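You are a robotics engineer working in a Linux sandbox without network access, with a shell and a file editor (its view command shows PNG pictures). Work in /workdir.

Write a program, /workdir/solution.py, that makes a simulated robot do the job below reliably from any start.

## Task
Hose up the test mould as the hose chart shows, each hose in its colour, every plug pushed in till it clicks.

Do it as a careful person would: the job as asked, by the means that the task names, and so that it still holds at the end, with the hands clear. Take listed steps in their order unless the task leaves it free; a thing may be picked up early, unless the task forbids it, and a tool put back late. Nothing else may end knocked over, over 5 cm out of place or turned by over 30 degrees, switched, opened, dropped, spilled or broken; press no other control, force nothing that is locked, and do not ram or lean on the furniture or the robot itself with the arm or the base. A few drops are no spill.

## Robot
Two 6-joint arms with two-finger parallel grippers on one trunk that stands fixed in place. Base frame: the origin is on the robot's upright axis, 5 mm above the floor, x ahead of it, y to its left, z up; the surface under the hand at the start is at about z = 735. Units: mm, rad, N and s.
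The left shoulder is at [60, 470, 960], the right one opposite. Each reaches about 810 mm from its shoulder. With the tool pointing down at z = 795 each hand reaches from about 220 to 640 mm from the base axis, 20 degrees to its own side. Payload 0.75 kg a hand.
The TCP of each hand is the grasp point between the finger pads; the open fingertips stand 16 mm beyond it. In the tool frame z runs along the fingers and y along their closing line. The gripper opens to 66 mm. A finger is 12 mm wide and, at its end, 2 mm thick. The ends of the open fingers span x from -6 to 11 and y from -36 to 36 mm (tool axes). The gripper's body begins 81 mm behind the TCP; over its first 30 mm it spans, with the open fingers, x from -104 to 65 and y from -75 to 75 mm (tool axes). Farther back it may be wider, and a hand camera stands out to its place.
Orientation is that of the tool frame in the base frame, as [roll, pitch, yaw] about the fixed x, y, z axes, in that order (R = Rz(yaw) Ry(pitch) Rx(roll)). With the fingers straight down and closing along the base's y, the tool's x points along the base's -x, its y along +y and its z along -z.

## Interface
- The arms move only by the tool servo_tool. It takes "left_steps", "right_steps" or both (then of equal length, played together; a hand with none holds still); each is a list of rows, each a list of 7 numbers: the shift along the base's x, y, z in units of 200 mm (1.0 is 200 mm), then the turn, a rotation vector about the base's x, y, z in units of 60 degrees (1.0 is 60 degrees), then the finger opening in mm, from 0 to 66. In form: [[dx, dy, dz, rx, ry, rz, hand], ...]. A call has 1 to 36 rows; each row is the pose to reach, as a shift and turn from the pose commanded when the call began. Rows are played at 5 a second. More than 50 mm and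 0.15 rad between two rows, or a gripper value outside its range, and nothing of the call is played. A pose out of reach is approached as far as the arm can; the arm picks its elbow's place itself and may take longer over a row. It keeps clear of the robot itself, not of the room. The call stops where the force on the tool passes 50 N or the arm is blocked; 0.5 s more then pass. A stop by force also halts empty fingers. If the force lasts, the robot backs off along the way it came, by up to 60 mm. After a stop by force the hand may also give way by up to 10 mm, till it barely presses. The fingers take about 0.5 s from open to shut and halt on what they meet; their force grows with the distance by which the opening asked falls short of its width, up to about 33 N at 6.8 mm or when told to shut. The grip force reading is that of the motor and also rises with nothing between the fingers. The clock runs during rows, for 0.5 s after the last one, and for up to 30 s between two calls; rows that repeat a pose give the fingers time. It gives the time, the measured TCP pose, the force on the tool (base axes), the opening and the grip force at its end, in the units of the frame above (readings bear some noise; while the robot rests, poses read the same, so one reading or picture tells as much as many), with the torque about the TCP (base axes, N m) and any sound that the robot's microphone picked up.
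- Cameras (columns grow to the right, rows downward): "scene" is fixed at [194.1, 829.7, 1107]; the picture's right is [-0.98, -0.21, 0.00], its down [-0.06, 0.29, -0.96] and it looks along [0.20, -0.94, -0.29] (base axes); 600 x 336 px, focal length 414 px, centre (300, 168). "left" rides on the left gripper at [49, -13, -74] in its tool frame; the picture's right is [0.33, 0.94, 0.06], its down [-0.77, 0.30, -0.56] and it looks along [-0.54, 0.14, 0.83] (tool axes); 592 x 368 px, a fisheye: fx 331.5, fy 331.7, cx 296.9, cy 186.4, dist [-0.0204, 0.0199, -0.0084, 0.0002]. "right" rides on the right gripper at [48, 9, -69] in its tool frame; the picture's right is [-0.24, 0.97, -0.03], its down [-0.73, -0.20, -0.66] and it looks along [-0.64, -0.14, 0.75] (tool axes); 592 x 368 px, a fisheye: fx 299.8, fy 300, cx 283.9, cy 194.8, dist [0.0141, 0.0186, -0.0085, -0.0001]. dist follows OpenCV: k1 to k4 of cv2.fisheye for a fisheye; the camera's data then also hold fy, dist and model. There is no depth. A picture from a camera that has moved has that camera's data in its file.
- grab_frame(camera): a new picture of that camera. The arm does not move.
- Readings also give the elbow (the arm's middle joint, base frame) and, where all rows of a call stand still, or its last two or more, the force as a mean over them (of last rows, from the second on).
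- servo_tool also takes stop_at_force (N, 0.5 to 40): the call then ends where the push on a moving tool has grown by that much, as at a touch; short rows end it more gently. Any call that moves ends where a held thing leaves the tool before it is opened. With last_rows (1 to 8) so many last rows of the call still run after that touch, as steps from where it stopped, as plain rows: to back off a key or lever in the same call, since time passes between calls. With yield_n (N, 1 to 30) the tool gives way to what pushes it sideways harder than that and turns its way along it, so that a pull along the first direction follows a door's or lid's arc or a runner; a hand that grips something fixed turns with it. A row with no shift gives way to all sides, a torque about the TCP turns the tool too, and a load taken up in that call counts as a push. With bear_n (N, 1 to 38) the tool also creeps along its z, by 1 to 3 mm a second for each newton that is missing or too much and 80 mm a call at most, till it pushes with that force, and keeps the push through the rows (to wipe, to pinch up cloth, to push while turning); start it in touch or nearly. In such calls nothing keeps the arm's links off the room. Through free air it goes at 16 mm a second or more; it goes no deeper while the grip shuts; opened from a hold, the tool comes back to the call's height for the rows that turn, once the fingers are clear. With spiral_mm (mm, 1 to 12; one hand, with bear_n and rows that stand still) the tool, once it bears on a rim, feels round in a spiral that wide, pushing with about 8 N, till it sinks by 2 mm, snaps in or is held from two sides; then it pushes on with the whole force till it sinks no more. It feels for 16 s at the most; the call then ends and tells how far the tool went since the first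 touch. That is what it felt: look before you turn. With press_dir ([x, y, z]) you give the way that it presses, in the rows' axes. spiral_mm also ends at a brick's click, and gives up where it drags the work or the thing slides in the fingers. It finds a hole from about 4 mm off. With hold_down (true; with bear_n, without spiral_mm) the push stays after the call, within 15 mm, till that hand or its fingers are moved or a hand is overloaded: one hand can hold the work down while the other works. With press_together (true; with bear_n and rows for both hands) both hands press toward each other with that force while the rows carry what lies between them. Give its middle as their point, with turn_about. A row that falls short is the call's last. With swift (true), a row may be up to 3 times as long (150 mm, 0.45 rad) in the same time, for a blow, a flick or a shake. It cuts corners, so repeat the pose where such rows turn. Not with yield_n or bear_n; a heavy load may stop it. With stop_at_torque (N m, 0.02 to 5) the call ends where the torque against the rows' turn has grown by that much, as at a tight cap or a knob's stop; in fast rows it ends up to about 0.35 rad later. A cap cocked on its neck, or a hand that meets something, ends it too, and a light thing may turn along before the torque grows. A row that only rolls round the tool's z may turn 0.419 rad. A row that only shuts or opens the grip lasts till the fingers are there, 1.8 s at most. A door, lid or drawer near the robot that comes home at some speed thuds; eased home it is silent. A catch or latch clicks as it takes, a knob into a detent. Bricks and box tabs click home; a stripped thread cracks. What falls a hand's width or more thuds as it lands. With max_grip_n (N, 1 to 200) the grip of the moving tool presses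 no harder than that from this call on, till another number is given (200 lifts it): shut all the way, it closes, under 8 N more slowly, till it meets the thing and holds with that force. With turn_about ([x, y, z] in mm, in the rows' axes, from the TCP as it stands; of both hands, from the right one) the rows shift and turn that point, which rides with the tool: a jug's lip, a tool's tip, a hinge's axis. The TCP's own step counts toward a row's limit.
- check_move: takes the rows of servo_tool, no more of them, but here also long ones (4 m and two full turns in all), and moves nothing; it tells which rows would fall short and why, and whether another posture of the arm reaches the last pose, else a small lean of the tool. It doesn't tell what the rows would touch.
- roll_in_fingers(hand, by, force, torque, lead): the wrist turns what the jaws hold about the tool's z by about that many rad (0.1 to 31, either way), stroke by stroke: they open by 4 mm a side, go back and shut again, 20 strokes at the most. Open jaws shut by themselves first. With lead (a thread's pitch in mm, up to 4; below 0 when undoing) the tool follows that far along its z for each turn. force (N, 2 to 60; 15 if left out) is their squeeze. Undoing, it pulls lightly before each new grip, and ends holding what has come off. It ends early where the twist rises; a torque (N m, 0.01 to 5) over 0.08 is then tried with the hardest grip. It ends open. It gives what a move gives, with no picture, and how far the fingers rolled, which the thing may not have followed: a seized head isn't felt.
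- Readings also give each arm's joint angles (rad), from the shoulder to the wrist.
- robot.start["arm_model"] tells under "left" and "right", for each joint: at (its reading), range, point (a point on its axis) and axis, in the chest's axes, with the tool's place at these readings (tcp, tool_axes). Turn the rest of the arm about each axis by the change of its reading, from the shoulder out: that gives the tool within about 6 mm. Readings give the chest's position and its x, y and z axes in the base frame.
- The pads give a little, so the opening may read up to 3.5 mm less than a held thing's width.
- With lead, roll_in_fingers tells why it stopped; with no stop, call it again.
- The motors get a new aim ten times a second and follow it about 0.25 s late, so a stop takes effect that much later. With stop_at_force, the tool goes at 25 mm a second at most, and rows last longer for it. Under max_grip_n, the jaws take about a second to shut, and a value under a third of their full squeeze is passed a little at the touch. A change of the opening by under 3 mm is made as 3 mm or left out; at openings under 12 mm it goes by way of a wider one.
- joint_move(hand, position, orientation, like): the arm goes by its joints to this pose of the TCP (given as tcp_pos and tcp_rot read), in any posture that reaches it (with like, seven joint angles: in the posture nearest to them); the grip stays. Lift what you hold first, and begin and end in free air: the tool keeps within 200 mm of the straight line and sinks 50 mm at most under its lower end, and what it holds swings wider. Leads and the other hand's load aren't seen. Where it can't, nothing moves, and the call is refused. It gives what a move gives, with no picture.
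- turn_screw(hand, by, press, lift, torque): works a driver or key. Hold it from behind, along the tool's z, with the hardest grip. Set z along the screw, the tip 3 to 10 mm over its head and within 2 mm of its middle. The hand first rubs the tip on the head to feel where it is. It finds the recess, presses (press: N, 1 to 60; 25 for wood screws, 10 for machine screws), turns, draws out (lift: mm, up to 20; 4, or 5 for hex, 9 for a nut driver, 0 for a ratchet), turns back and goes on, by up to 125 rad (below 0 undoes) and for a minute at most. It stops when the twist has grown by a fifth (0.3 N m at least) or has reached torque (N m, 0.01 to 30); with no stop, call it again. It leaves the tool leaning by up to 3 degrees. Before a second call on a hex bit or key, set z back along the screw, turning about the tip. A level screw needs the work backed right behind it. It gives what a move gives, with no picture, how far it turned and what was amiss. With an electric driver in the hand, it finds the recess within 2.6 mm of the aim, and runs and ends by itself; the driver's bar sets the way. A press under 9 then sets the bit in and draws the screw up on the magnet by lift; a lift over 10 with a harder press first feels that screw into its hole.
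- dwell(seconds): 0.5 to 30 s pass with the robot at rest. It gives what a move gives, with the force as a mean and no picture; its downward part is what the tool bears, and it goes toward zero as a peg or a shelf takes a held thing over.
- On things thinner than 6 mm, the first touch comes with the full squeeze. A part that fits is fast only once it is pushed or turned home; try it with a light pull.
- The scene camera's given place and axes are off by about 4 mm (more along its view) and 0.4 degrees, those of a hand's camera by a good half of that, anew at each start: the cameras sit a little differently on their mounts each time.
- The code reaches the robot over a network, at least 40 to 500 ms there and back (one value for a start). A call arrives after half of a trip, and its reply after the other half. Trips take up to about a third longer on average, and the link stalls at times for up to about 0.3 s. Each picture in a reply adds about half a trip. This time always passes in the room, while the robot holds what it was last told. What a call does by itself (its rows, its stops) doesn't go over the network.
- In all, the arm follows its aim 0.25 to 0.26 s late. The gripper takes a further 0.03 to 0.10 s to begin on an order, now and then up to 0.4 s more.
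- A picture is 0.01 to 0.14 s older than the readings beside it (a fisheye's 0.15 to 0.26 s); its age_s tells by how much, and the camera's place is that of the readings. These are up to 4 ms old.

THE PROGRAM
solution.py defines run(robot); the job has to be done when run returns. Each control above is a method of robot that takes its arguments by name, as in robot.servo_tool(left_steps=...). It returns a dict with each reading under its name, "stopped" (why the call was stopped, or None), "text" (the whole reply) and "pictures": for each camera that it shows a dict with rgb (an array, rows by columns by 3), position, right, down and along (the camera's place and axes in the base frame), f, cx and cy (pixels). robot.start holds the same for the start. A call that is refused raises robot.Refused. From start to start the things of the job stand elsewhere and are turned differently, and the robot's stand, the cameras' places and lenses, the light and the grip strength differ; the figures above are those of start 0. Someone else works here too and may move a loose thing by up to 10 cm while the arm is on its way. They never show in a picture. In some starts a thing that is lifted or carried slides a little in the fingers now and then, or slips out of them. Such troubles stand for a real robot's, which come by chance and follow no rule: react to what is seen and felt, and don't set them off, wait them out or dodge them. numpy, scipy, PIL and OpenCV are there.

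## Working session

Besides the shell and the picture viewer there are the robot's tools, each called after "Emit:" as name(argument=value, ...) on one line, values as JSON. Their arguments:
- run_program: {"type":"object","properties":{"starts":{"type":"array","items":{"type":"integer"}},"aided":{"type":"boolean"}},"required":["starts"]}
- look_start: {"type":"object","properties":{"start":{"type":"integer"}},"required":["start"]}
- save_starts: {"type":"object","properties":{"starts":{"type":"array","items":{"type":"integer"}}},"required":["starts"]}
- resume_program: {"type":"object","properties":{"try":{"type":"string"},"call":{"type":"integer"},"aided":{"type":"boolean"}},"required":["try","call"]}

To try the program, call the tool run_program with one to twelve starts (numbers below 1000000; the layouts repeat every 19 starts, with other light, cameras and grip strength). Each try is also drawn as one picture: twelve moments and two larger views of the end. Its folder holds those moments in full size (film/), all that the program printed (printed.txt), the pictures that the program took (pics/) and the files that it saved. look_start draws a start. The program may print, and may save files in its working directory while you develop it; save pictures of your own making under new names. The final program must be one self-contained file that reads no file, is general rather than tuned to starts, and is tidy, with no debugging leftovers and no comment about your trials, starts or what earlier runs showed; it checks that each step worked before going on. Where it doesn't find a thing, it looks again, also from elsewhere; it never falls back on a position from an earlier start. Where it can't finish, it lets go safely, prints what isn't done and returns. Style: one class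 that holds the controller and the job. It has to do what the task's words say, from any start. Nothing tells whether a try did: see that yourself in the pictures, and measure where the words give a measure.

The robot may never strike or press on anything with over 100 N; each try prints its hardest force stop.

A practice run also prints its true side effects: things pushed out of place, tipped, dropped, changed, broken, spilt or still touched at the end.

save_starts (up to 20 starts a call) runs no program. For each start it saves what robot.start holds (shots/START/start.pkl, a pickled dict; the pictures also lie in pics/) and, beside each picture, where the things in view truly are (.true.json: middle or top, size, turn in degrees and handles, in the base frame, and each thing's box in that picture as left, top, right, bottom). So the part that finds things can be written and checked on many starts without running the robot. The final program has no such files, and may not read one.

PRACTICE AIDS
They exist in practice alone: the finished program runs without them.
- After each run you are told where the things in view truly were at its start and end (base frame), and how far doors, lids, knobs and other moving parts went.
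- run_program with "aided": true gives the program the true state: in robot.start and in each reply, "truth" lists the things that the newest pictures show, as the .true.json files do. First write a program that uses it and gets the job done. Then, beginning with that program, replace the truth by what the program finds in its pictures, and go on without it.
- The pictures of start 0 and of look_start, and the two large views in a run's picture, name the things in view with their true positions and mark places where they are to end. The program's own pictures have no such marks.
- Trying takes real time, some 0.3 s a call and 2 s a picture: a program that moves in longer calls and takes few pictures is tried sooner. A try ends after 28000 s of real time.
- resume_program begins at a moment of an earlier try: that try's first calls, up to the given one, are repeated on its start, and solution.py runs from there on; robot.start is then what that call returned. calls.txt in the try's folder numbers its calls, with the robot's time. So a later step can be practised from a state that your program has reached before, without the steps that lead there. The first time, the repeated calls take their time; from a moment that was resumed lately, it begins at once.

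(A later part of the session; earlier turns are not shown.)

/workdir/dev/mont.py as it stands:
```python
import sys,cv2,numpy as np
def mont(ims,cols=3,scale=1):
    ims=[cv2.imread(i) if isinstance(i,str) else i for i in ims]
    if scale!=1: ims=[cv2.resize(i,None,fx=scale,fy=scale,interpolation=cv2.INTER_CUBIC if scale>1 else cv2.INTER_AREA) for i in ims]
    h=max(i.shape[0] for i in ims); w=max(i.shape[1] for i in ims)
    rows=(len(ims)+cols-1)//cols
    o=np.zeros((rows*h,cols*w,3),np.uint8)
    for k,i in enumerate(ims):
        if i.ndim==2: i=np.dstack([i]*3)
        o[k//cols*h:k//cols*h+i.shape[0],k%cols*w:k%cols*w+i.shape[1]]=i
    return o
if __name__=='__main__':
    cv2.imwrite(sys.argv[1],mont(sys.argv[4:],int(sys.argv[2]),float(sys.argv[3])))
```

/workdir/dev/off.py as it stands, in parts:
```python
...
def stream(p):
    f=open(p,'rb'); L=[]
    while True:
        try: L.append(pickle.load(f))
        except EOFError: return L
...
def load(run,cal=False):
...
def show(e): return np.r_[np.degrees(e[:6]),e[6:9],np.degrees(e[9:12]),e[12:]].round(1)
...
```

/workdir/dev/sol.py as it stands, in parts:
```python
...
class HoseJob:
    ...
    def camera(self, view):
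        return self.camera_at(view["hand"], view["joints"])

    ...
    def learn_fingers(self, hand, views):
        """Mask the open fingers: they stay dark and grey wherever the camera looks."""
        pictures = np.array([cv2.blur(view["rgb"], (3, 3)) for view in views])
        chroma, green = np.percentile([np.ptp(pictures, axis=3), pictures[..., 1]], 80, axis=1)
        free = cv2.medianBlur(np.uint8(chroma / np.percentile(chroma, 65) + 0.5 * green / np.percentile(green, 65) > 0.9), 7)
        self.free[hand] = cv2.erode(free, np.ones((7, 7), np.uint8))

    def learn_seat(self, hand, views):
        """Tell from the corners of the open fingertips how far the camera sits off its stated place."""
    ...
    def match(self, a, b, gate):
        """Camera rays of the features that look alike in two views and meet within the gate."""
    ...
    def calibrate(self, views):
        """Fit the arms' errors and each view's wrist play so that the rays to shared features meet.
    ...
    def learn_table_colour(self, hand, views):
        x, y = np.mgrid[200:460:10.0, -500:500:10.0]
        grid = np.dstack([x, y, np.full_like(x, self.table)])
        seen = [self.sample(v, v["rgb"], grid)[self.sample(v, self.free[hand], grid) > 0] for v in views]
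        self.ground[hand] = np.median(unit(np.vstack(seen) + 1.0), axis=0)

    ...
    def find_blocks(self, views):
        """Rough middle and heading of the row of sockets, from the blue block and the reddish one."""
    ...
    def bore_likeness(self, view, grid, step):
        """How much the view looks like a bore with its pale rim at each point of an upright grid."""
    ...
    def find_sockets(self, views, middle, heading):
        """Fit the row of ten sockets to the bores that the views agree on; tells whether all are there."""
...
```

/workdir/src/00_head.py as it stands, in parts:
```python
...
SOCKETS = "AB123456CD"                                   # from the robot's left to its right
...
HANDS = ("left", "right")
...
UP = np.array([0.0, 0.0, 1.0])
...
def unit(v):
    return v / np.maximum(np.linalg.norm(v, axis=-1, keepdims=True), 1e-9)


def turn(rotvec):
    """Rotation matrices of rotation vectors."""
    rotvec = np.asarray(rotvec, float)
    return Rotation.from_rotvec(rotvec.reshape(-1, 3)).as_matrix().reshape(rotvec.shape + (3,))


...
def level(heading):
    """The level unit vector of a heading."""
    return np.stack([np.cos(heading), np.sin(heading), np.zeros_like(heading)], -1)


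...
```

```bash
cd /workdir; python3 dev/lg.py 020 | cut -c1-600; python3 dev/sv.py $(ls runs | grep ^020)
```

```text
== 020_start1000
  ok 84:B/19
132 AGAIN 
  ok 152:3/15
197  1 L 5 [425 408 738] 27 | sight [-2 -1 3] [-0 -1] 8 0.52 | down [-0.9 -0.2 -2.9] [-5 2 7] 31 side 0 0 | grip 17.2 0.989 [3 0 5.8] 5.0 | in 17.2 [1.4 1.1 -1.8] [-0.7 -0.6] 0.55 | pushed False 15 [0 5.6 0.7] | in 17.2 [0.1 0.1 0] [-0.7 -0.3] 0.55 | pushed False 15 [0.1 -1.2 -3.9] | in 17.2 [-0.2 -0.1 0.4] [-0.7 -0.4] 0.55 | pushed True 23 [13.5 1.1 1.4]
  ok 268:A/19
313 AGAIN 
  ok 333:2/19
379  C R 15 [436 -46 742] -32 | sight [-0 2 2] [-0 -1] 10 0.53 | down [0.1 0.6 -0.1] [-5 -7 5] 31 side 0 0 | grip 17.2 0.989 [3 0 9] 15.1 | in 17.2 [2 0.2 -0.2] [0.2 -0.3] 0.52 | pushed False 15 [1.9 -4 -0.9] | in 17.2 [-0.1 -0 0.2] [0.2 -0.2] 0.53 | pushed True 19 [15.4 1.1 -3.1]
  ok 438:4/19 483:5/19 529:6/19 578:D/23
631 END 123456ABCD
== 020_start1002
  ok 84:5/23 133:2/23 178:3/27
227  B L 15 [368 258 757] 33 | sight [1 -0 0] [-1 -1] 11 0.46 | down [-2.9 0.4 2.2] [-6 2 21] 31 side 0 0 | grip 23.8 1.0 [2 0 11.4] 15.8
  ok 259:B/23 305:4/27 352:C/23 400:6/23 446:D/23 492:1/23
537  A L 15 [329 363 758] 49 | sight [3 2 -3] [-1 -1] 9 0.43 | down [-0.1 -1.6 3.1] [-9 -3 32] 31 side 0 0 | !50N544 | grip 17.3 1.0 [3 0 12.1] 15.8 | in 17.3 [-0.1 0.9 2.3] [-0.6 1] 0.43 | pushed True 27 [15.6 0.7 -0.2]
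587 END 123456ABCD
== 020_start1004
  ok 84:2/27
133  5 R 15 [369 -184 749] -51 | sight [-1 1 4] [-0 -4] 12 0.57 | down [0.6 1 0.6] [-1 0 8] 30 side 0 0 | grip 16.6 0.947 [2.7 0 9.6] 15.0 | in 16.5 [2.1 -1.2 -0.6] [1.2 1.7] 0.47 | pushed False 15 [0.9 1.3 -1.1] | in 16.5 [0.2 -0 0.4] [1.1 -1.1] 0.48 | pushed False 15 [1.2 1.9 -1.7] | in 16.5 [-0 -0.1 -0] [1.3 0.1] 0.47 | pushed False 15 [1.3 2.9 -1.6] | in 16.5 [0.2 0.1 0.2] [1 -0.9] 0.48 | pushed False 15 [1.3 2.3 -2.9] | in 16.5 [0.1 -0.1 0.3] [1 -0.7] 0.47 | pushed True 27 [14.4 1 -0.2]
  ok 236:6/23 284:D/19 332:3/23
379  B L 20 [450 79 749] 22 | sight [1 -1 1] [-1 -0] 9 0.5 | down [-1.1 -1.5 0.6] [-10 10 10] 30 side 0 0 | grip 16.3 0.947 [2.5 0 10.2] 20.1 | in 16.3 [2.8 -0.1 -0.3] [0.2 0.5] 0.48 | pushed False 23 [2.6 2.4 -1.2] | in 15.8 [-0.6 0.6 1.1] [-1 -0.8] 0.46 | pushed True 23 [15 0.2 -3.4]
  ok 441:1/23 490:A/23
536  C R 15 [396 -231 749] -18 | sight [-2 -0 3] [1 -4] 11 0.35 | down [1.2 0.2 0.6] [-6 -7 18] 30 side 5 -25 | grip 16.8 0.947 [4.4 0 9.1] 15.5 | in 16.6 [4.3 -0.5 -0.3] [-0.5 -1] 0.44 | pushed False 15 [0.7 1.6 -4.2] | in 16.6 [0.1 -0.3 0] [-0.1 -0.3] 0.46 | pushed True 23 [13.6 -0.8 -2.3]
  ok 598:4/27
647 END 123456ABCD
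== 020_start1011
  ok 84:6/23 129:D/23 178:1/19 225:A/23 272:2/19 319:5/19 367:3/23
413 AGAIN 
  ok 433:B/23
481 AGAIN 
501  4 R 20 [444 -107 747] 0 | sight [-1 1 0] [0 -3] 12 0.47 | down [-19.3 18 0.6] [-9 -14 16] 31 side 0 -25 | grip 5.7 1.027 [-14.1 0 16] 19.9
  ok 534:C/23
580 AGAIN 
  ok 600:4/23
651 END 123456ABCD
== 020_start25
  ok 148:5/15
194 AGAIN 
  ok 214:2/23
259 AGAIN 
  ok 279:6/23
321 AGAIN 
  ok 341:D/23
390 AGAIN 
410  C R 15 [317 -171 747] -39 | sight [-4 5 4] [2 -3] 11 0.5 | down [-0 -1.3 2.7] [-9 -9 20] 30 side 0 0 | grip 16.8 0.951 [4.1 0 11.3] 15.4 | in 16.6 [1.7 -1.8 0.3] [-0.6 -0.4] 0.47 | pushed False 15 [-1.2 0.4 -2.2] | in 16.5 [0.2 0.1 -0.1] [-0.7 -0.3] 0.47 | pushed True 23 [11.5 -1.5 -2]
470 AGAIN 
  ok 490:4/31 537:3/23
583  B L 15 [450 115 746] 38 | sight [0 -1 6] [-0 -1] 11 0.48 | down [-0.5 -1.5 4.2] [-10 9 12] 30 side 0 0 | grip 15.8 0.951 [3.4 0 12.8] 15.5 | in 15.6 [2.2 0.9 1.8] [-2.2 0.8] 0.47 | pushed False 23 [4.4 0.1 -3] | in 14.8 [-0.6 0.2 2.9] [-2.3 -4.8] 0.44 | in 14.8 [-0 0 -0.1] [-2.4 0.3] 0.44 | pushed False 23 [3.5 -0 -1.3] | in 14.5 [-0.4 0.3 1.3] [-3 -1.9] 0.45 | pushed False 23 [3 -0.6 -0.9] | in 14.5 [-0 -0.1 0] [-2.7 0] 0.43 | pushed True 27 [15.8 -0.2 -2.1]
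  ok 683:1/23
729  A L 15 [422 205 754] 46 | sight [4 1 -2] [0 -1] 12 0.47 | down [-0.6 -2.3 4.7] [-4 0 16] 30 side 0 0 | grip 16.3 0.951 [2.6 0 13.4] 15.5 | in 15.8 [2.3 1.2 2.5] [-2.7 0.5] 0.47 | pushed False 31 [11.1 3 -5.5] | in 14.5 [-1.1 -1.1 2.3] [-0.7 -3.5] 0.45 | pushed False 23 [3.8 1 -0.8] | in 14.5 [0.2 0.2 -0.1] [-1.1 -0.3] 0.43 | pushed True 27 [16.5 1.6 -0.1]
813 END 123456ABCD
== 020_start29
84  B L 20 [435 63 752] 20 | sight [2 -1 4] [2 -1] 10 0.47 | down [-1.6 -3.5 3] [-8 8 9] 30 side 0 0 | grip 16.8 0.962 [3 0 12] 20.4 | in 16.8 [2.4 0.5 1.9] [-1.5 0.2] 0.51 | pushed False 39 [31.6 3.8 9.9] | in 14.5 [-28.7 0.4 -6.2] [-2.4 10.7] 0.48 | in 14.5 [-0.9 -1.1 3.7] [-0.4 -6.3] 0.52 | in 14.5 [0 0.1 -0.2] [-0.5 0.5] 0.54 | pushed False 23 [2.8 -1.1 -1.7] | in 14.5 [-0.1 -0.1 0.3] [-0.4 -0.9] 0.54 | pushed False 23 [2.5 -1.4 -2.2] | in 14.5 [-0.1 0.1 -0.1] [-0.5 -0.1] 0.53 | pushed False 23 [2.8 -0.8 -0.4] | in 14.5 [0 -0 0.4] [-0.5 -1] 0.55 | pushed False 23 [3 4.3 1.6] | put down [46
  ok 203:4/27 253:C/27
299  A L 10 [348 -25 752] 52 | sight [2 0 5] [1 -0] 10 0.44 | down [-2.9 2.4 2.2] [-3 6 10] 30 side 0 0 | grip 16.8 0.962 [0.7 0 11.4] 9.5 | in 16.8 [-0.8 -0.2 2] [-0.3 0.6] 0.5 | pushed False 27 [14.5 -1 -6.3] | in 14.7 [-8 -0.2 5.7] [-0.1 -15.9] 0.42 | in 14.7 [-0.6 -0.1 1.1] [-0.3 -0.3] 0.37 | pushed True 23 [14.2 -0.8 -3.1]
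365 AGAIN 
385 SHIFT 1 R [476 -136 788] [406 -112 755] | down [5.3 1.1 9.7] [-3 -9 23] 26 side 20 -20 | hose grip 0.0
  ok 418:6/27 468:D/27
517  1 R 20 [402 -166 787] -82 | sight [1 -3 -3] [-3 15] 38 0.51 | down [0.7 0.6 -2.3] [-1 -2 2] 25 side 0 0 | grip 14.7 0.962 [0.8 0 7.3] 19.8 | !STOP526 | lost on the way 14.7 [-0.1 -5.4 0.3]
549 AGAIN 
569 SHIFT 1 L [500 14 755] [473 23 755] | down [-0.6 -1.5 1.4] [-8 8 10] 26 side 0 0 | hose grip 6.3 | hose drag [-60 0 0]
599 AGAIN 
  ok 619:1/19
662 SHIFT 5 R [491 -139 754] [433 -195 755] | down [-1.2 0.1 -0.8] [-3 -4 9] 26 side 0 0 | hose grip 6.3 | hose drag [-90 0 0]
  ok 690:5/23 739:2/27 790:3/23 837:B/27
888 END 123456ABCD
== 020_start700026
  ok 84:5/15 127:2/19 175:3/15
222 AGAIN 
  ok 242:4/15
289 AGAIN 
  ok 309:C/19
354 AGAIN 
374 SHIFT 6 R [474 -344 756] [431 -341 755] | down [1.4 0 -1.2] [-6 -2 7] 26 side 0 0 | hose grip 5.9 | hose drag [-92 77 0]
  ok 402:6/15
448 AGAIN 
  ok 468:D/23
517 AGAIN 
  ok 537:B/19
585 AGAIN 
605 SHIFT A L [397 165 759] [390 131 755] | down [-0.2 -1 0.1] [0 0 8] 26 side -25 -15 | hose grip 5.4 | hose drag [-120 0 0] | !STOP614
636 AGAIN 
  ok 656:A/19 705:1/15
754 END 123456ABCD
```

```bash
cd /workdir && head -8 runs/020_start25/log.txt | cut -c1-250; rng(){ awk -F'[][ ]' -v a=$2 -v b=$3 '$2>=a && $2<=b' runs/$1/log.txt | grep -v 'trim\|plan\|pairs\|done' | cut -c1-200; }; rng 020_start29 84 116; echo; rng 020_start29 310 346; echo; rng 020_start25 740 793
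```

```text
[43 78] seat left [ 3.44 -1.38  0.39] 0.0003972664425764827
[64 117] seat right [-2.69 -1.51  4.38] 0.0003981114764910476
[64 117] cal [262 274 199 112  63 283 229 192 162 106 283 225 204 201 255 106 185 103 106 236 241 185 217 179 249 118 143  60  94 164]
[64 117] row [552.17 -68.28 787.95  21.4    5.86  50.01 103.88  55.16] [0.49 0.44 0.55 0.46 0.46 0.44 0.32 0.15 0.   0.  ]
[64 117] row [552.53 -68.24 787.03  20.97   5.85  50.04 103.98  55.  ] [0.53 0.54 0.6  0.47 0.56 0.48 0.31 0.32 0.05 0.04]
[107 205] seat left [-0.68 -0.43  0.23] 0.0011892909885182767
[128 243] seat right [ 1.51 -2.51 -0.67] 0.0016713508158214818
[128 243] cal [321 276 146  85  65 357 357 294 255  92 431 387 261 274 305 187 236  68 113 353 357 259 128 165 300 121 219  92 108 258]
[84 175] STEP B left 20 [435.  63. 752.] 20
[85 190] VIEW hover
[86 190] sight [ 2. -1.  4.] [ 2. -1.] 10 0.47
[91 200] down [-1.6 -3.5  3. ] [-8.  8.  9.] 30 side 0 0
[93 204] grip 16.8 0.962 [ 3.  0. 12.] 20.4
[96 217] VIEW bore [2.99, 0.0, 12.0] 0.3559 0
[97 217] inspect 16.8 [2.4 0.5 1.9] [-1.5  0.2] 0.51
[97 217] bore [0.1 0.5 1. ] 0.83
[98 220]   step -16 [-17.6  -1.7  -2.2] [-8.  5.  2.]
[99 222]   step -9 [-8.4  1.4 -0.1] [-8.  4.  2.]
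[100 224]   step -4 [-4.  -0.5  0.8] [-9.  3.  2.]
[101 225]   step 0 [-0.7  0.6 -0.8] [-9.  4.  2.]
[102 227]   step 2 [ 2.5  0.4 -1.2] [-9.  5.  1.]
[103 228]   step 4 [3.3 0.  0.3] [-10.   4.   1.]
[104 230]   lean 3 [ 4.  -1.5 -0.1] [-0.1  0.  -0.6] [-4. -2.  1.] 16.8
[105 232]   lean 6 [ 4.1 -1.6 -0.1] [-0.3 -0.  -0.5] [-19.   5.   2.] 16.8
[106 234]   lean 9 [ 4.1 -1.6 -0.3] [-0.2  0.2 -0.4] [-19.   4.   2.] 16.8
[107 236]   lean 12 [ 4.2 -1.4 -1. ] [ 0.   0.3 -0.4] [-24.   5.   2.] 16.8
[108 238]   lean 15 [ 4.6 -1.4 -1.1] [ 0.1  0.2 -0.5] [-20.   1.   2.] 16.8
[109 240]   lean 19 [ 5.  -1.6 -1.3] [ 0.1  0.2 -0.7] [-24.   3.   1.] 16.8
[110 242]   lean 23 [11.  -0.9  1.5] [-0.3 -0.8 -0.7] [-27.   3.   0.] 14.7
[111 244]   lean 27 [15.9 -1.1  1.5] [-0.1 -0.4 -0.6] [-35.   4.  -1.] 14.7
[112 246]   lean 31 [20.2 -1.4  3.1] [-0.2 -0.8 -0.8] [-35.   2.  -0.] 14.7
[113 248]   lean 35 [31.6  3.8  9.9] [-0.4 -1.6 -0.3] [-38.   2.  -0.] 14.5
[113 248] pushed False 39 [31.6  3.8  9.9]
[116 255] VIEW bore [0.0, -0.3, 10.93] 0.3601 0

[312 672] VIEW bore [0.67, 0.0, 11.38] 0.1656 0
[313 672] inspect 16.8 [-0.8 -0.2  2. ] [-0.3  0.6] 0.5
[313 672] bore [-0.1 -0.5  1.5] 0.84
[314 674]   step -16 [-16.3   0.2  -0.3] [-8.  1.  1.]
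[315 676]   step -9 [-8.7 -0.5 -1.3] [-8.  0.  1.]
[316 678]   step -4 [-4.3 -0.6  0.5] [-10.   1.   1.]
[317 680]   step 0 [-1.6  0.6 -1.3] [-10.   1.   1.]
[318 682]   lean 3 [2.9 0.4 1.1] [-0.3 -0.2  0.1] [-9.  1.  2.] 16.8
[319 684]   lean 6 [3.1 0.1 0.9] [-0.1  0.6 -0.1] [-21.   2.   2.] 16.8
[320 685]   lean 9 [ 3.7 -0.  -1. ] [ 0.1  0.8 -0.1] [-24.   3.   1.] 16.8
[321 687]   lean 12 [ 3.8 -0.2 -1.5] [ 0.1  0.8 -0.1] [-20.  -0.   2.] 16.8
[322 689]   lean 15 [ 4.8 -0.4 -2.8] [ 0.1  0.7 -0.2] [-24.   1.  -0.] 16.8
[323 691]   lean 19 [ 9.8 -0.6 -4. ] [ 0.   0.1 -0.2] [-21.  -1.  -3.] 14.7
[324 693]   lean 23 [14.5 -1.  -6.3] [ 0.1  0.1 -0.1] [-30.   2.  -3.] 14.7
[324 693] pushed False 27 [14.5 -1.  -6.3]
[327 700] VIEW bore [1.03, -0.41, 8.94] 0.1755 0
[328 700] inspect 14.7 [-8.  -0.2  5.7] [ -0.1 -15.9] 0.42
[329 704] VIEW bore [8.23, -0.47, 10.96] -0.1024 0
[330 704] inspect 14.7 [-0.6 -0.1  1.1] [-0.3 -0.3] 0.37
[330 704] bore [-0.3 -1.5  3.8] 0.85
[331 707]   step -16 [-16.2   0.3  -1.4] [-11.  -0.   2.]
[332 708]   step -9 [-7.9 -1.2  0.6] [-12.  -1.   2.]
[333 710]   step -4 [-4.6 -1.  -1. ] [-12.  -1.   2.]
[334 712]   step 0 [-0.5  0.7 -0.4] [-5. -1.  1.]
[335 713]   step 2 [ 2.1  0.1 -0.2] [-13.  -0.   2.]
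[336 715]   step 4 [ 3.1  0.1 -1.7] [-14.   1.   1.]
[337 717]   lean 3 [ 5.1 -0.3 -2.9] [ 0.1 -0.   0.1] [-3. -3.  0.] 14.7
[338 719]   lean 6 [ 7.2 -0.4 -3. ] [ 0.1 -0.2  0. ] [-8. -4. -1.] 14.7
[339 721]   lean 9 [ 8.8 -0.4 -3.1] [ 0.1 -0.2  0.1] [-19.  -2.   1.] 14.7
[340 723]   lean 12 [10.2 -0.5 -3.2] [0.2 0.2 0.1] [-25.  -1.   1.] 14.7
[341 725]   lean 15 [11.3 -0.3 -3.4] [ 0.2  0.2 -0.2] [-27.  -1.   2.] 14.7
[342]   >> ['heard: snap']
[342 726]   lean 19 [14.2 -0.8 -3.1] [ 0.3  0.2 -0.3] [-17.  -3.  -1.] 14.7
[342 726] pushed True 23 [14.2 -0.8 -3.1]

[740 1424] VIEW bore [2.62, 0.0, 13.4] 0.2711 0
[741 1424] inspect 15.8 [2.3 1.2 2.5] [-2.7  0.5] 0.47
[741 1424] bore [ 0.1 -1.   1.5] 0.87
[742 1426]   step -16 [-15.6   1.   -0.2] [-5.  4.  1.]
[743 1427]   step -9 [-9.6 -1.3 -0. ] [-3.  2.  1.]
[744 1429]   step -4 [-3.4  0.9 -0.7] [-7.  4.  2.]
[745 1430]   step 0 [-0.3 -0.3 -0. ] [-6.  4.  1.]
[746 1432]   step 2 [ 1.6 -0.3 -0.1] [-6.  3.  2.]
[747 1433]   step 4 [ 3.4 -0.2  0.5] [-6.  4.  1.]
[748 1435]   lean 3 [ 3.8 -0.8 -0.3] [-0.   0.4 -0.1] [-7.  2.  3.] 15.6
[749 1436]   lean 6 [ 3.9 -0.5 -2.1] [ 0.3  0.5 -0.3] [-12.   3.   1.] 15.3
[750 1438]   lean 9 [ 4.2 -0.6 -3.7] [ 0.3  0.5 -0.3] [-13.   3.   1.] 15.0
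[751 1440]   lean 12 [ 4.8 -0.3 -4.7] [ 0.2  0.5 -0.4] [-16.   2.   3.] 14.8
[752 1442]   lean 15 [10.2  2.4 -5.2] [ 0.2  0.  -0.3] [-15.   1.   2.] 14.5
[753 1444]   lean 19 [10.6  2.4 -5.5] [ 0.3  0.2 -0.5] [-30.   8.   5.] 14.5
[754 1445]   lean 23 [10.8  2.6 -5.4] [ 0.3  0.4 -0.7] [-36.   8.   5.] 14.5
[755 1447]   lean 27 [11.1  3.  -5.5] [ 0.3  0.4 -0.5] [-34.   5.   6.] 14.5
[755 1447] pushed False 31 [11.1  3.  -5.5]
[758 1454] VIEW bore [-0.33, -0.25, 11.33] 0.2797 0
[759 1454] inspect 14.5 [-1.1 -1.1  2.3] [-0.7 -3.5] 0.45
[759 1454] bore [ 0.1 -1.   1.5] 0.87
[760 1456]   step -16 [-16.7  -1.5  -0.7] [-6.  4.  1.]
[761 1458]   step -9 [-8.9  1.  -0.9] [-6.  4.  1.]
[762 1459]   step -4 [-4.5 -0.2 -0.6] [-6.  4.  2.]
[763 1461]   step 0 [ 0.4 -0.1  0.8] [-5.  3.  2.]
[764 1462]   step 2 [ 2.  -0.6 -0.7] [-6.  5.  1.]
[765 1464]   step 4 [ 3.2  0.4 -0.7] [-7.  4.  2.]
[766 1465]   lean 3 [ 3.4  0.3 -0.6] [0.  0.5 0.1] [-8.  1.  2.] 14.5
[767 1467]   lean 6 [ 3.4  0.4 -0.6] [0.  0.5 0.1] [-13.   5.   3.] 14.5
[768 1469]   lean 9 [ 3.4  0.5 -0.6] [ 0.   0.5 -0.1] [-15.   3.   2.] 14.5
[769 1471]   lean 12 [ 3.6  0.6 -0.8] [0.  0.6 0.1] [-17.   4.   2.] 14.5
[770 1472]   lean 15 [ 3.6  0.7 -0.8] [0.  0.6 0.1] [-25.   6.   2.] 14.5
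[771 1474]   lean 19 [ 3.8  1.  -0.8] [0.2 0.6 0.1] [-25.   2.   2.] 14.5
[771 1474] pushed False 23 [ 3.8  1.  -0.8]
[774 1480] VIEW bore [0.52, -0.27, 10.77] 0.2178 0
[775 1480] inspect 14.5 [ 0.2  0.2 -0.1] [-1.1 -0.3] 0.43
[775 1480] bore [ 0.1 -1.2  1.2] 0.88
[776 1483]   step -16 [-15.7  -0.1  -0.9] [-6.  4.  1.]
[777 1484]   step -9 [-9.6 -0.2  0.5] [-6.  4.  2.]
[778 1486]   step -4 [-3.9  0.2 -1. ] [-5.  5.  1.]
[779 1488]   step 0 [ 0.5 -0.3  0. ] [-7.  3.  2.]
[780 1489]   step 2 [ 2.2  0.3 -0.3] [-6.  5.  1.]
[781 1490]   step 4 [ 3.4 -0.1  0.1] [-7.  3.  1.]
[782 1492]   lean 3 [6.1 1.  0.4] [-0.1  0.2 -0. ] [-7.  3.  2.] 14.5
[783 1494]   lean 6 [7.3 1.  0.2] [ 0.   0.4 -0.2] [-10.   3.   1.] 14.5
[784 1496]   lean 9 [9.9 1.3 0.2] [-0.1  0.2 -0.1] [-13.   3.   2.] 14.5
[785 1497]   lean 12 [11.5  1.3 -0. ] [-0.1  0.3 -0.2] [-19.   5.   1.] 14.5
[786 1499]   lean 15 [12.7  1.5 -0.2] [ 0.1  0.4 -0.3] [-25.   7.   3.] 14.5
[787 1501]   lean 19 [15.   1.4 -0.1] [ 0.   0.2 -0.5] [-22.   3.  -0.] 14.5
[788]   >> ['heard: snap']
[788 1503]   lean 23 [16.5  1.6 -0.1] [ 0.1  0.4 -0.3] [-33.   5.   2.] 14.5
[788 1503] pushed True 27 [16.5  1.6 -0.1]
```

```bash
cd /workdir && cat > dev/t46.py <<'E'
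import re,glob,sys,numpy as np
np.set_printoptions(precision=1,suppress=True,linewidth=200)
AIMS = (0, 0), (0, 2.5), (0, -2.5), (2.5, 0), (-2.5, 0)
def vec(s): return np.array(s.replace(',',' ').split(),float)
P=[]
for run in sorted(sum((glob.glob(f'/workdir/runs/{a}_*') for a in sys.argv[1:]),[])):
    for l in open(run+'/log.txt'):
        m=re.match(r'\[(\d+)[ \d]*\] +(\S+) ?(.*)',l)
        if not m: continue
        n,k,t=m.groups(); V=re.findall(r'\[([-\d\. ,e]+)\]',t)
        if k=='STEP': sock,hand=t.split()[:2]; a=-1; aim=None
        elif k=='inspect': insp=vec(V[1])
        elif k=='VIEW' and t.startswith('bore'): held=vec(V[0]); tilt=float(t.split()[-2])
        elif k=='bore': a+=1; cur=dict(run=run.split('/')[-1],n=int(n),sock=sock,hand=hand,a=a,aim=np.array(AIMS[a%5]),lean=[],step=[],bore=vec(V[0]),like=float(t.split()[-1]),yaw=insp[0],tilt=tilt)
        elif k=='aim': cur['aim']=vec(V[0])
        elif k=='step': cur['step'].append(np.r_[float(t.split()[0]),vec(V[0])])
        elif k=='lean': cur['lean'].append(np.r_[float(t.split()[0]),vec(V[0]),float(t.split()[-1])])
        elif k=='pushed': cur['ok']=t.startswith('True'); cur['lean']=np.array(cur['lean']); P.append(cur)
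if __name__=='__main__':
  import itertools
  for key,g in itertools.groupby(sorted(P,key=lambda p:(p['run'],p['hand'])),key=lambda p:(p['run'],p['hand'][0])):
    out=[]
    for p in g:
        c=p['aim']+p['step'][-1][2:4]
        if p['ok']:
            L=p['lean']; e=L[np.argmax(L[:,1]>L[-1,1]-8)]; out.append('%s(%.1f %.1f f%d)'%(p['sock'],*(p['aim']+e[2:4]),e[0]))
        else: out.append('!%s(%.1f %.1f)'%(p['sock'],*c))
    print(key[0].replace('_start','/'),key[1],*out)
E
python3 dev/t46.py 015 016 020
```

```text
015/13 l 3(-0.5 -0.5 f9) B(0.9 -0.6 f6) 1(-1.4 -1.6 f15) A(0.1 -0.1 f6)
015/13 r D(-1.3 -0.2 f6) 6(-0.3 0.2 f9) 5(-0.9 -0.2 f9) 2(-0.8 -0.4 f9) 4(-0.6 -0.1 f3) C(-1.2 -0.7 f6)
015/5 l B(0.3 -1.3 f9) A(-0.2 -1.4 f9) 1(-0.8 -0.9 f6)
015/5 r 3(-1.0 0.6 f19) !D(0.9 -1.3) D(0.0 0.9 f6) 6(-0.2 0.3 f9) 2(-0.1 -0.7 f6) 5(-0.9 0.1 f9) 4(0.0 0.1 f6) !C(0.2 -0.2) C(-0.7 1.0 f3)
015/8 l 2(0.5 -0.7 f6) 1(-0.7 -0.6 f6) A(0.9 -1.1 f3) 3(-0.1 -0.8 f6) B(0.8 -1.6 f9)
015/8 r 5(0.2 -1.6 f9) 4(0.0 -0.4 f6) C(-0.6 -1.5 f9) D(0.1 -0.5 f6) 6(0.1 -0.4 f6)
015/9 l 2(1.2 -0.7 f6) 1(0.3 -0.4 f9) A(0.4 -0.7 f3) !3(30.7 -12.6) !3(0.8 -1.0) !3(-3.4 -3.1) !3(-1.6 0.7) B(1.1 -0.7 f6) !3(26.8 -13.3) !3(20.6 -8.8) !3(19.9 -10.3) 3(0.8 -0.4 f6)
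015/9 r 5(-0.4 -0.7 f9) 4(0.0 -0.3 f9) !C(1.2 0.3) !C(1.9 1.2) !C(0.8 -3.0) !C(3.5 -0.2) C(-1.3 0.2 f6) D(-0.1 -1.2 f6) 6(0.3 -1.4 f9)
016/19 l 3(0.7 -1.0 f9) B(1.3 0.2 f9) 1(0.4 -0.9 f6) A(0.8 -0.7 f6) 2(1.1 -0.2 f6)
016/19 r !4(0.7 -0.3) 4(-0.6 -0.4 f9) C(-0.8 -0.2 f9) 5(-0.6 0.2 f9) !6(-0.6 -1.1) 6(-0.7 -0.2 f6) D(-1.0 -0.3 f6)
016/21 l 2(0.3 -0.5 f6) 3(0.1 -0.8 f9) B(0.8 -1.1 f6) 1(0.2 -0.8 f9) A(1.1 -1.0 f9)
016/21 r 5(-0.4 -1.0 f6) 4(-0.2 -0.5 f6) C(-0.7 -0.2 f6) D(-0.8 -0.9 f9) 6(-0.6 -1.0 f6)
016/22 l 2(0.4 -0.5 f9) 1(0.8 -0.4 f9) A(-0.2 -0.3 f6) 3(0.0 -0.7 f9) B(-0.1 -0.1 f6)
016/22 r C(-0.2 -0.3 f6) 4(0.7 -0.6 f9) 6(0.4 -0.4 f9) D(0.0 0.0 f6) 5(-0.4 0.2 f6)
016/26 l 2(0.5 0.0 f6) 3(0.7 0.1 f9) B(0.8 -0.5 f9) !1(0.4 -0.5) !1(-1.0 1.3) 1(0.2 -1.9 f6) A(0.5 -1.3 f9) 4(0.3 -0.7 f9) 5(0.6 -0.7 f12)
016/26 r 6(0.2 0.1 f6) D(-0.4 -0.3 f6) C(-0.5 -0.3 f6)
016/30 l B(0.1 -2.2 f19) 1(0.8 -1.3 f23) A(1.3 0.0 f12)
016/30 r 2(0.1 -0.4 f6) 5(-0.2 -1.1 f9) D(-0.7 -0.4 f6) 6(-0.2 -0.6 f6) !3(0.9 -0.5) 3(-1.1 0.3 f9) C(-0.6 -0.1 f6) 4(-0.2 -0.7 f9)
016/34 l 2(1.2 -1.7 f3) 1(0.4 -0.3 f6) A(-0.1 -2.7 f15) 3(0.3 -0.6 f6) B(1.5 2.1 f23)
016/34 r 6(0.3 -0.6 f9) D(-0.2 -0.7 f9) C(-0.2 -0.9 f6) 4(1.1 0.0 f6) 5(-0.4 -0.6 f9)
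020/1000 l B(0.6 -0.4 f6) 3(0.6 -0.1 f6) !1(0.5 -0.2) !1(-0.8 1.8) 1(0.8 -1.1 f6) A(0.4 -1.0 f6) 2(0.5 0.2 f6) 5(0.2 -0.7 f6)
020/1000 r !C(0.4 -0.8) C(0.7 -0.6 f9) 4(1.3 0.2 f6) 6(0.9 -0.1 f6) D(-0.8 -0.8 f6)
020/1002 l 5(0.4 0.0 f6) 2(0.8 -0.2 f9) 3(0.4 -0.5 f9) B(0.5 -3.3 f9) 1(0.4 0.1 f6) A(0.7 -0.4 f9)
020/1002 r 4(-0.1 -0.2 f6) C(0.3 -2.4 f6) 6(0.1 -0.7 f6) D(0.1 -0.8 f6)
020/1004 l !B(-0.2 -1.2) B(0.4 -1.0 f9) 1(0.0 -0.6 f6) A(0.2 -1.2 f6)
020/1004 r 2(-0.8 -0.9 f6) !5(0.8 -1.0) !5(0.8 1.5) !5(2.6 -3.0) !5(2.8 -1.2) 5(-1.5 0.0 f12) 6(-0.7 -0.2 f9) D(-1.0 -1.3 f9) 3(-0.8 -0.7 f9) !C(0.3 0.2) C(-0.8 0.2 f6) 4(-0.5 -0.4 f9)
020/1011 l 1(0.3 -0.9 f6) A(1.0 -1.4 f9) 2(0.7 -0.8 f6) 3(-0.3 -2.2 f12) B(0.8 -1.0 f6)
020/1011 r 6(-0.1 -0.7 f9) D(0.0 -0.3 f6) 5(0.0 -0.5 f6) C(-0.2 -0.1 f6) 4(0.1 -0.2 f6)
020/25 l 3(-0.1 -0.4 f6) !B(-0.8 -0.5) !B(-0.9 1.9) !B(-1.9 -2.6) B(1.6 -1.9 f9) 1(-0.1 -0.9 f6) !A(-0.2 0.5) !A(0.4 1.8) A(1.3 -2.3 f9)
020/25 r 5(-0.5 0.1 f3) 2(1.4 0.0 f9) 6(-1.4 1.3 f6) D(-1.4 -0.1 f6) !C(1.2 -2.0) C(-0.6 0.9 f6) 4(-1.9 -0.6 f6)
020/29 l !B(0.0 0.3) !B(0.3 2.1) !B(-0.8 -3.4) !B(2.5 -0.1) !B(-2.8 -1.8) !A(0.6 -1.3) A(-0.4 -0.5 f6) 1(-0.7 -0.6 f9) 3(-1.1 -2.4 f9) B(0.2 -1.0 f12)
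020/29 r 4(-1.2 0.6 f23) C(-0.6 -1.8 f19) 6(0.3 -0.4 f23) D(-1.1 -2.3 f19) 5(0.2 0.0 f6) 2(0.5 0.1 f9)
020/700026 l 2(0.4 0.5 f9) 3(0.0 -0.3 f3) B(0.7 -1.2 f6) A(0.1 -1.4 f9) 1(0.2 -1.0 f6)
020/700026 r 5(-0.2 -1.0 f6) 4(-0.6 -0.7 f6) C(-0.8 -0.8 f6) 6(-0.7 -1.0 f6) D(-0.8 -0.8 f12)
```

```bash
cd /workdir && cat > dev/t47.py <<'E'
from t46 import *
for ok in (True,False):
    Q=[p for p in P if p['ok']==ok and len(p['lean'])>=4]
    Q.sort(key=lambda p:p['lean'][3,1])
    for p in (Q[:18] if ok else Q[-14:]): print(ok,p['run'],p['sock'],p['hand'][0],p['a'],p['step'][-1][1],p['lean'][:,1],p['lean'][0,-1],p['lean'][-1,-1],p['yaw'],p['bore'])
    print(len(Q))
print(np.percentile([p['lean'][-1,1] for p in P if p['ok']],[0,5,50,95,100]), np.unique([p['lean'][-1,0] for p in P if p['ok']],return_counts=True))
S=np.array([[s[2:4] for s in p['step'][:4]] for p in P if len(p['step'])>3 and p['ok']]); print(S.mean(0),S.std(0)); print([np.corrcoef(S[:,k,a],S[:,k+1,a])[0,1].round(2) for k in range(3) for a in range(2)])
E
python3 dev/t47.py 015 016 020
```

```text
True 015_start5 3 r 0 2.7 [ 2.9  2.8  2.8  2.9  3.  10.2 13.9] 16.5 16.5 0.4 [ 0.1  1.  -0.5]
True 020_start25 6 r 0 -5.5 [-1.1  1.6  4.   5.2  6.3  9.4] 16.6 16.6 1.7 [-0.2  3.  -1.2]
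True 020_start25 2 r 0 -2.0 [-0.6  2.   4.1  5.6  7.8 10.2] 16.6 16.5 -1.0 [-0.3  3.7 -0.5]
True 020_start25 4 r 0 -2.8 [ 2.   4.2  5.2  5.6  5.6  5.8  6.1 10.9] 16.8 16.5 2.5 [-0.2  3.  -1.8]
True 016_start30 A l 0 0.3 [ 0.5  1.1  1.3  6.5  9.6 12.8] 14.0 14.0 -2.1 [0.  0.2 0. ]
True 016_start30 1 l 0 1.2 [ 4.2  5.5  6.2  6.6  9.4 13.2 23.2] 16.0 16.0 -0.5 [0.  0.2 0.2]
True 020_start25 C r 1 0.1 [ 2.1  4.2  5.6  6.9  8.9 11.5] 16.5 16.5 -0.7 [-0.2  2.2  0.2]
True 020_start25 D r 0 0.3 [ 2.1  5.   6.4  7.2  7.8 11.5] 16.3 16.3 1.4 [-0.1  2.   0.5]
True 015_start9 3 l 3 2.2 [ 3.6  6.1  7.1  7.6  8.6 12.1] 14.2 14.2 2.2 [-0.1 -0.5  0.2]
True 015_start5 D r 1 2.2 [ 3.2  4.8  6.9  7.9 10.4 12.4] 16.5 16.5 -0.4 [ 0.   0.  -0.5]
True 016_start34 B l 0 2.5 [ 7.2  7.6  7.7  7.9  8.4 13.2 22.9] 14.2 14.2 -2.7 [ 0.   0.  -0.2]
True 015_start8 5 r 0 1.7 [ 2.   2.1  6.7  8.   8.9 12. ] 15.3 15.3 0.0 [0.  0.2 0.2]
True 015_start8 1 l 0 2.6 [ 4.1  6.3  7.3  8.   8.7 12.3] 15.3 15.3 0.4 [-0.  -0.2  0.2]
True 016_start30 B l 0 1.2 [ 1.3  5.6  7.1  8.1  9.3 12.2 19.4] 16.0 16.0 0.4 [0.  0.2 0.2]
True 015_start5 6 r 0 0.5 [ 1.   2.   6.8  8.2 11.  13.3] 16.2 16.0 0.0 [ 0.   0.2 -0.5]
True 016_start30 C r 0 2.5 [ 4.1  6.4  7.2  8.2  9.2 13.1] 16.0 16.0 0.6 [-0.  -0.7 -0.8]
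True 020_start29 5 r 0 2.1 [ 2.2  5.6  7.5  8.2  9.4 13.4] 14.7 14.7 -1.2 [0.  0.  0.2]
True 020_start1004 5 r 4 -1.4 [ 2.2  3.   5.   8.3  9.4 12.  14.4] 16.5 16.5 1.0 [0.  0.2 0.2]
170
False 015_start9 C r 3 2.2 [2.2 2.3 2.4 2.5 2.6 2.6 2.7 2.8 2.8 2.5 3.3] 14.2 14.2 1.5 [0.1 0.5 1.2]
False 020_start29 B l 2 2.4 [2.3 2.4 2.4 2.5 2.5 2.5] 14.5 14.5 -0.4 [0.1 0.2 1.2]
False 015_start9 3 l 1 -5.5 [-1.8  1.8  2.   2.6  2.7  3.   2.8  3.   6.   6.1  6.1] 14.5 14.5 0.2 [0.5 3.2 1. ]
False 020_start29 B l 3 2.5 [2.6 2.6 2.8 2.6 2.8 2.8] 14.5 14.5 -0.5 [0.1 0.5 1.2]
False 020_start29 B l 1 2.2 [2.5 2.7 2.8 2.8 2.7 2.8] 14.5 14.5 -0.5 [0.1 0.2 1.2]
False 020_start25 B l 2 2.4 [2.5 2.8 2.8 2.9 3.1 3. ] 14.5 14.5 -3.0 [ 0.  -0.5  1. ]
False 020_start29 B l 4 -6.2 [1.6 2.7 2.7 2.9 3.  3. ] 14.5 14.5 -0.5 [0.  0.  1.5]
False 020_start25 B l 1 2.7 [2.9 2.9 3.  3.1 3.3 3.5] 14.8 14.8 -2.4 [ 0.1 -0.7  1. ]
False 015_start9 C r 0 3.2 [ 3.4  3.5  3.5  3.6  3.6  3.6  3.7  4.  10.8 10.8 12.2] 16.2 14.2 1.0 [0.  0.2 1. ]
False 020_start25 A l 1 3.2 [3.4 3.4 3.4 3.6 3.6 3.8] 14.5 14.5 -0.7 [ 0.1 -1.   1.5]
False 020_start29 A l 0 -1.6 [ 2.9  3.1  3.7  3.8  4.8  9.8 14.5] 16.8 14.7 -0.3 [-0.1 -0.5  1.5]
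False 020_start25 B l 0 3.3 [3.4 3.6 3.7 4.  4.1 4.4] 15.4 15.0 -2.2 [ 0.  -0.2  1. ]
False 020_start29 B l 0 3.3 [ 4.   4.1  4.1  4.2  4.6  5.  11.  15.9 20.2 31.6] 16.8 14.5 -1.5 [0.1 0.5 1. ]
False 020_start25 A l 0 3.4 [ 3.8  3.9  4.2  4.8 10.2 10.6 10.8 11.1] 15.6 14.5 -2.7 [ 0.1 -1.   1.5]
35
[ 9.4 12.  14.5 17.9 26.9] (array([12., 15., 19., 23., 27.]), array([14, 37, 82, 35,  2]))
[[-0.  -0.4]
 [-0.1 -0.3]
 [ 0.1 -0.3]
 [ 0.  -0.1]] [[0.9 0.7]
 [0.8 0.7]
 [0.7 0.5]
 [0.7 0.6]]
[np.float64(-0.24), np.float64(-0.35), np.float64(-0.27), np.float64(-0.34), np.float64(-0.29), np.float64(-0.26)]
```

```bash
cd /workdir && cat > dev/t48.py <<'E'
"""per-hand triangulation of the bores after calibration"""
from off import *
from multiprocessing import Pool
def prep(run):
    j,V=load(run); V=V[:30]; S=stream(f'runs/{run}/state.pkl')[0][1]; j.L=None
    for h in HANDS:
        own=[v for v in V if v['hand']==h]; j.learn_fingers(h,own[:5]); j.learn_table_colour(h,own[:5]); j.learn_fingers(h,own); j.learn_seat(h,own)
    return j,V,S
def tri(j,V,S):
    out=[]; j.heading=S['heading']; F=turn(j.heading*UP)
    for h in HANDS:
        row=[]
        for s in SOCKETS:
            steps=0.5*np.array([UP,level(j.heading+np.pi/2)]); off=(np.moveaxis(np.indices((73,73)),0,-1)-36)@steps; A=0;b=0;R=[]
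            for v in V:
                if v['hand']!=h: continue
                c=j.camera(v)[0]; sight=S['sockets'][s]-c
                if 250*(sight@F[:,0])/(sight@sight)<0.55: continue
                l,f=j.bore_likeness(v,S['sockets'][s]+off,0.5); l=l*f
                if l.max()>0.6: R.append((c,unit(sight+off.reshape(-1,3)[l.argmax()])))
            if len(R)>=3:
                M=[np.eye(3)-np.outer(r,r) for c,r in R]; p=np.linalg.solve(sum(M),sum(m@c for m,(c,r) in zip(M,R))); res=np.sqrt(np.mean([np.sum((m@(p-c))**2) for m,(c,r) in zip(M,R)]))
                row.append('%s(%.1f %.1f %.1f n%d r%.1f)'%(s,*((p-S['sockets'][s])@F),len(R),res))
        out.append('  '+h[0]+' '+' '.join(row))
    return '\n'.join(out)
def one(run):
    j,V,S=prep(run); c=j.calibrate(V); L=j.cal['left']; ok=j.cal['miss']<1
    play=np.degrees([v['joints']-v['read'] for v in V])[:,3:]; il=np.array([v['hand']=='left' for v in V])
    return f"{run} LL {ok[L.all(1)].sum()} {np.median(j.cal['miss'][L.all(1)]):.2f} RR {ok[~L.any(1)].sum()} {np.median(j.cal['miss'][~L.any(1)]):.2f} LR {ok[L.sum(1)==1].sum()} {np.median(j.cal['miss'][L.sum(1)==1]):.2f} play {play[il].std(0)} {play[~il].std(0)}\n  {show(j.errors['left'])}\n  {show(j.errors['right'])}\n"+tri(j,V,S)
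if __name__=='__main__':
    for r in Pool(2).map(one,sys.argv[1:]): print(r)
E
python3 dev/t48.py 020_start{25,29,1004,1000}
```

```text
020_start25 LL 1201 0.51 RR 1105 0.46 LR 412 1.21 play [0.31 0.26 0.34] [0.5  0.48 0.35]
  [ 0.1  0.9 -0.4 -2.9  3.1 -0.2  0.3 -0.1 -0.  -0.3  0.2  0.  -0.3  0.7  6.4]
  [ 0.   0.1 -0.3  1.4  3.4 -0.9 -1.6  2.   0.6 -0.1  0.1 -0.3  0.3 -0.7 -6.4]
  l 1(3.5 4.8 4.8 n4 r0.3) 2(3.1 5.1 4.7 n3 r0.4) 3(3.1 5.5 3.3 n3 r0.3)
  r 
020_start29 LL 948 0.44 RR 2038 0.39 LR 693 0.98 play [0.14 0.21 0.16] [0.09 0.12 0.09]
  [-0.4  0.3 -0.1  3.2 -0.4  1.4 -0.3 -0.1 -0.5  0.1  0.   0.   3.9  0.5  6.2]
  [ 0.2 -0.6 -0.1 -1.3  0.7 -0.4 -0.2 -0.1 -0.1  0.1  0.1  0.  -3.9 -0.5 -6.2]
  l B(-0.2 0.3 0.3 n4 r0.3) 1(0.3 -0.0 -0.2 n5 r0.1) 2(0.6 -0.2 -0.9 n4 r0.2) 3(0.6 -0.2 -1.3 n3 r0.2)
  r 4(-0.4 -0.4 0.6 n3 r0.2) C(-1.0 0.2 1.9 n3 r0.1)
020_start1004 LL 1968 0.38 RR 2002 0.41 LR 1018 0.70 play [0.08 0.09 0.08] [0.1  0.2  0.06]
  [ 0.  -0.1  0.1  0.5 -1.4  0.3 -0.   0.5  0.1  0.3 -0.1 -0.1 -0.5 -0.5  1.2]
  [-0.  -0.3  0.1 -0.7 -0.2  2.  -0.3 -0.6 -0.2  0.   0.2  0.1  0.5  0.5 -1.2]
  l A(-0.6 0.0 1.2 n3 r0.1) B(-0.3 0.4 0.6 n3 r0.2) 1(0.0 0.5 0.2 n4 r0.1) 2(0.1 0.5 0.2 n4 r0.1) 3(0.8 -0.3 -0.9 n4 r0.1)
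  r 4(-0.7 -0.4 1.0 n4 r0.2) 5(-0.4 -0.3 0.5 n3 r0.2) 6(-0.3 -0.3 0.4 n4 r0.1) D(0.6 -0.3 -0.8 n3 r0.2)
020_start1000 LL 2157 0.33 RR 1676 0.33 LR 961 0.80 play [0.1  0.15 0.08] [0.09 0.12 0.06]
  [-0.5 -0.3  0.2  1.3  1.6  2.5 -0.5  1.  -0.3  0.2  0.  -0.2  1.3  2.2 -1. ]
  [-0.2 -0.3 -0.   2.3  0.1  3.  -0.1  0.3 -0.3 -0.1 -0.   0.  -1.3 -2.2  1. ]
  l 2(0.8 -0.5 -1.3 n3 r0.1)
  r 5(-0.5 0.2 0.8 n4 r0.4) 6(0.1 -0.0 -0.0 n4 r0.1)
```

```bash
cd /workdir && cat > dev/t49.py <<'E'
from t48 import *
ims=[]
for run in sys.argv[1:]:
    j,V,S=prep(run); j.calibrate(V); j.note=print; r=j.find_blocks(V)
    for h in HANDS:
        j.sockets={}; j.find_sockets([v for v in V if v['hand']==h],*r); ims+=[j.votes.max(0)[::-1,::-1],j.votes.max(1)[:,::-1]]
    L=j.cal['left']; m=j.cal['miss'][L.sum(1)==1]; print(np.histogram(m,[0,.5,1,1.5,2,3,4,5,9])[0])
cv2.imwrite('w/a.png',cv2.resize(np.uint8(np.clip(np.vstack(ims),0,1)**2*600),None,fx=2,fy=2))
cv2.imwrite('w/b.png',cv2.resize(np.vstack([np.hstack([v['rgb'][::-1,::-1,::-1] for v in V[k:k+4]]) for k in (20,24)]),None,fx=.7,fy=.7,interpolation=cv2.INTER_AREA))
E
python3 dev/t49.py 020_start25
```

```text
row [552.36 -68.27 787.68  21.6    6.33  50.01 103.02  56.01] [0.47 0.46 0.59 0.59 0.55 0.46 0.21 0.   0.   0.  ]
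row [563.27  34.79 773.25  55.57  36.98  52.73  75.67  46.87] [0.   0.   0.22 0.09 0.04 0.01 0.36 0.03 0.   0.  ]
[247 165 115  96 112 128  67  13]
```

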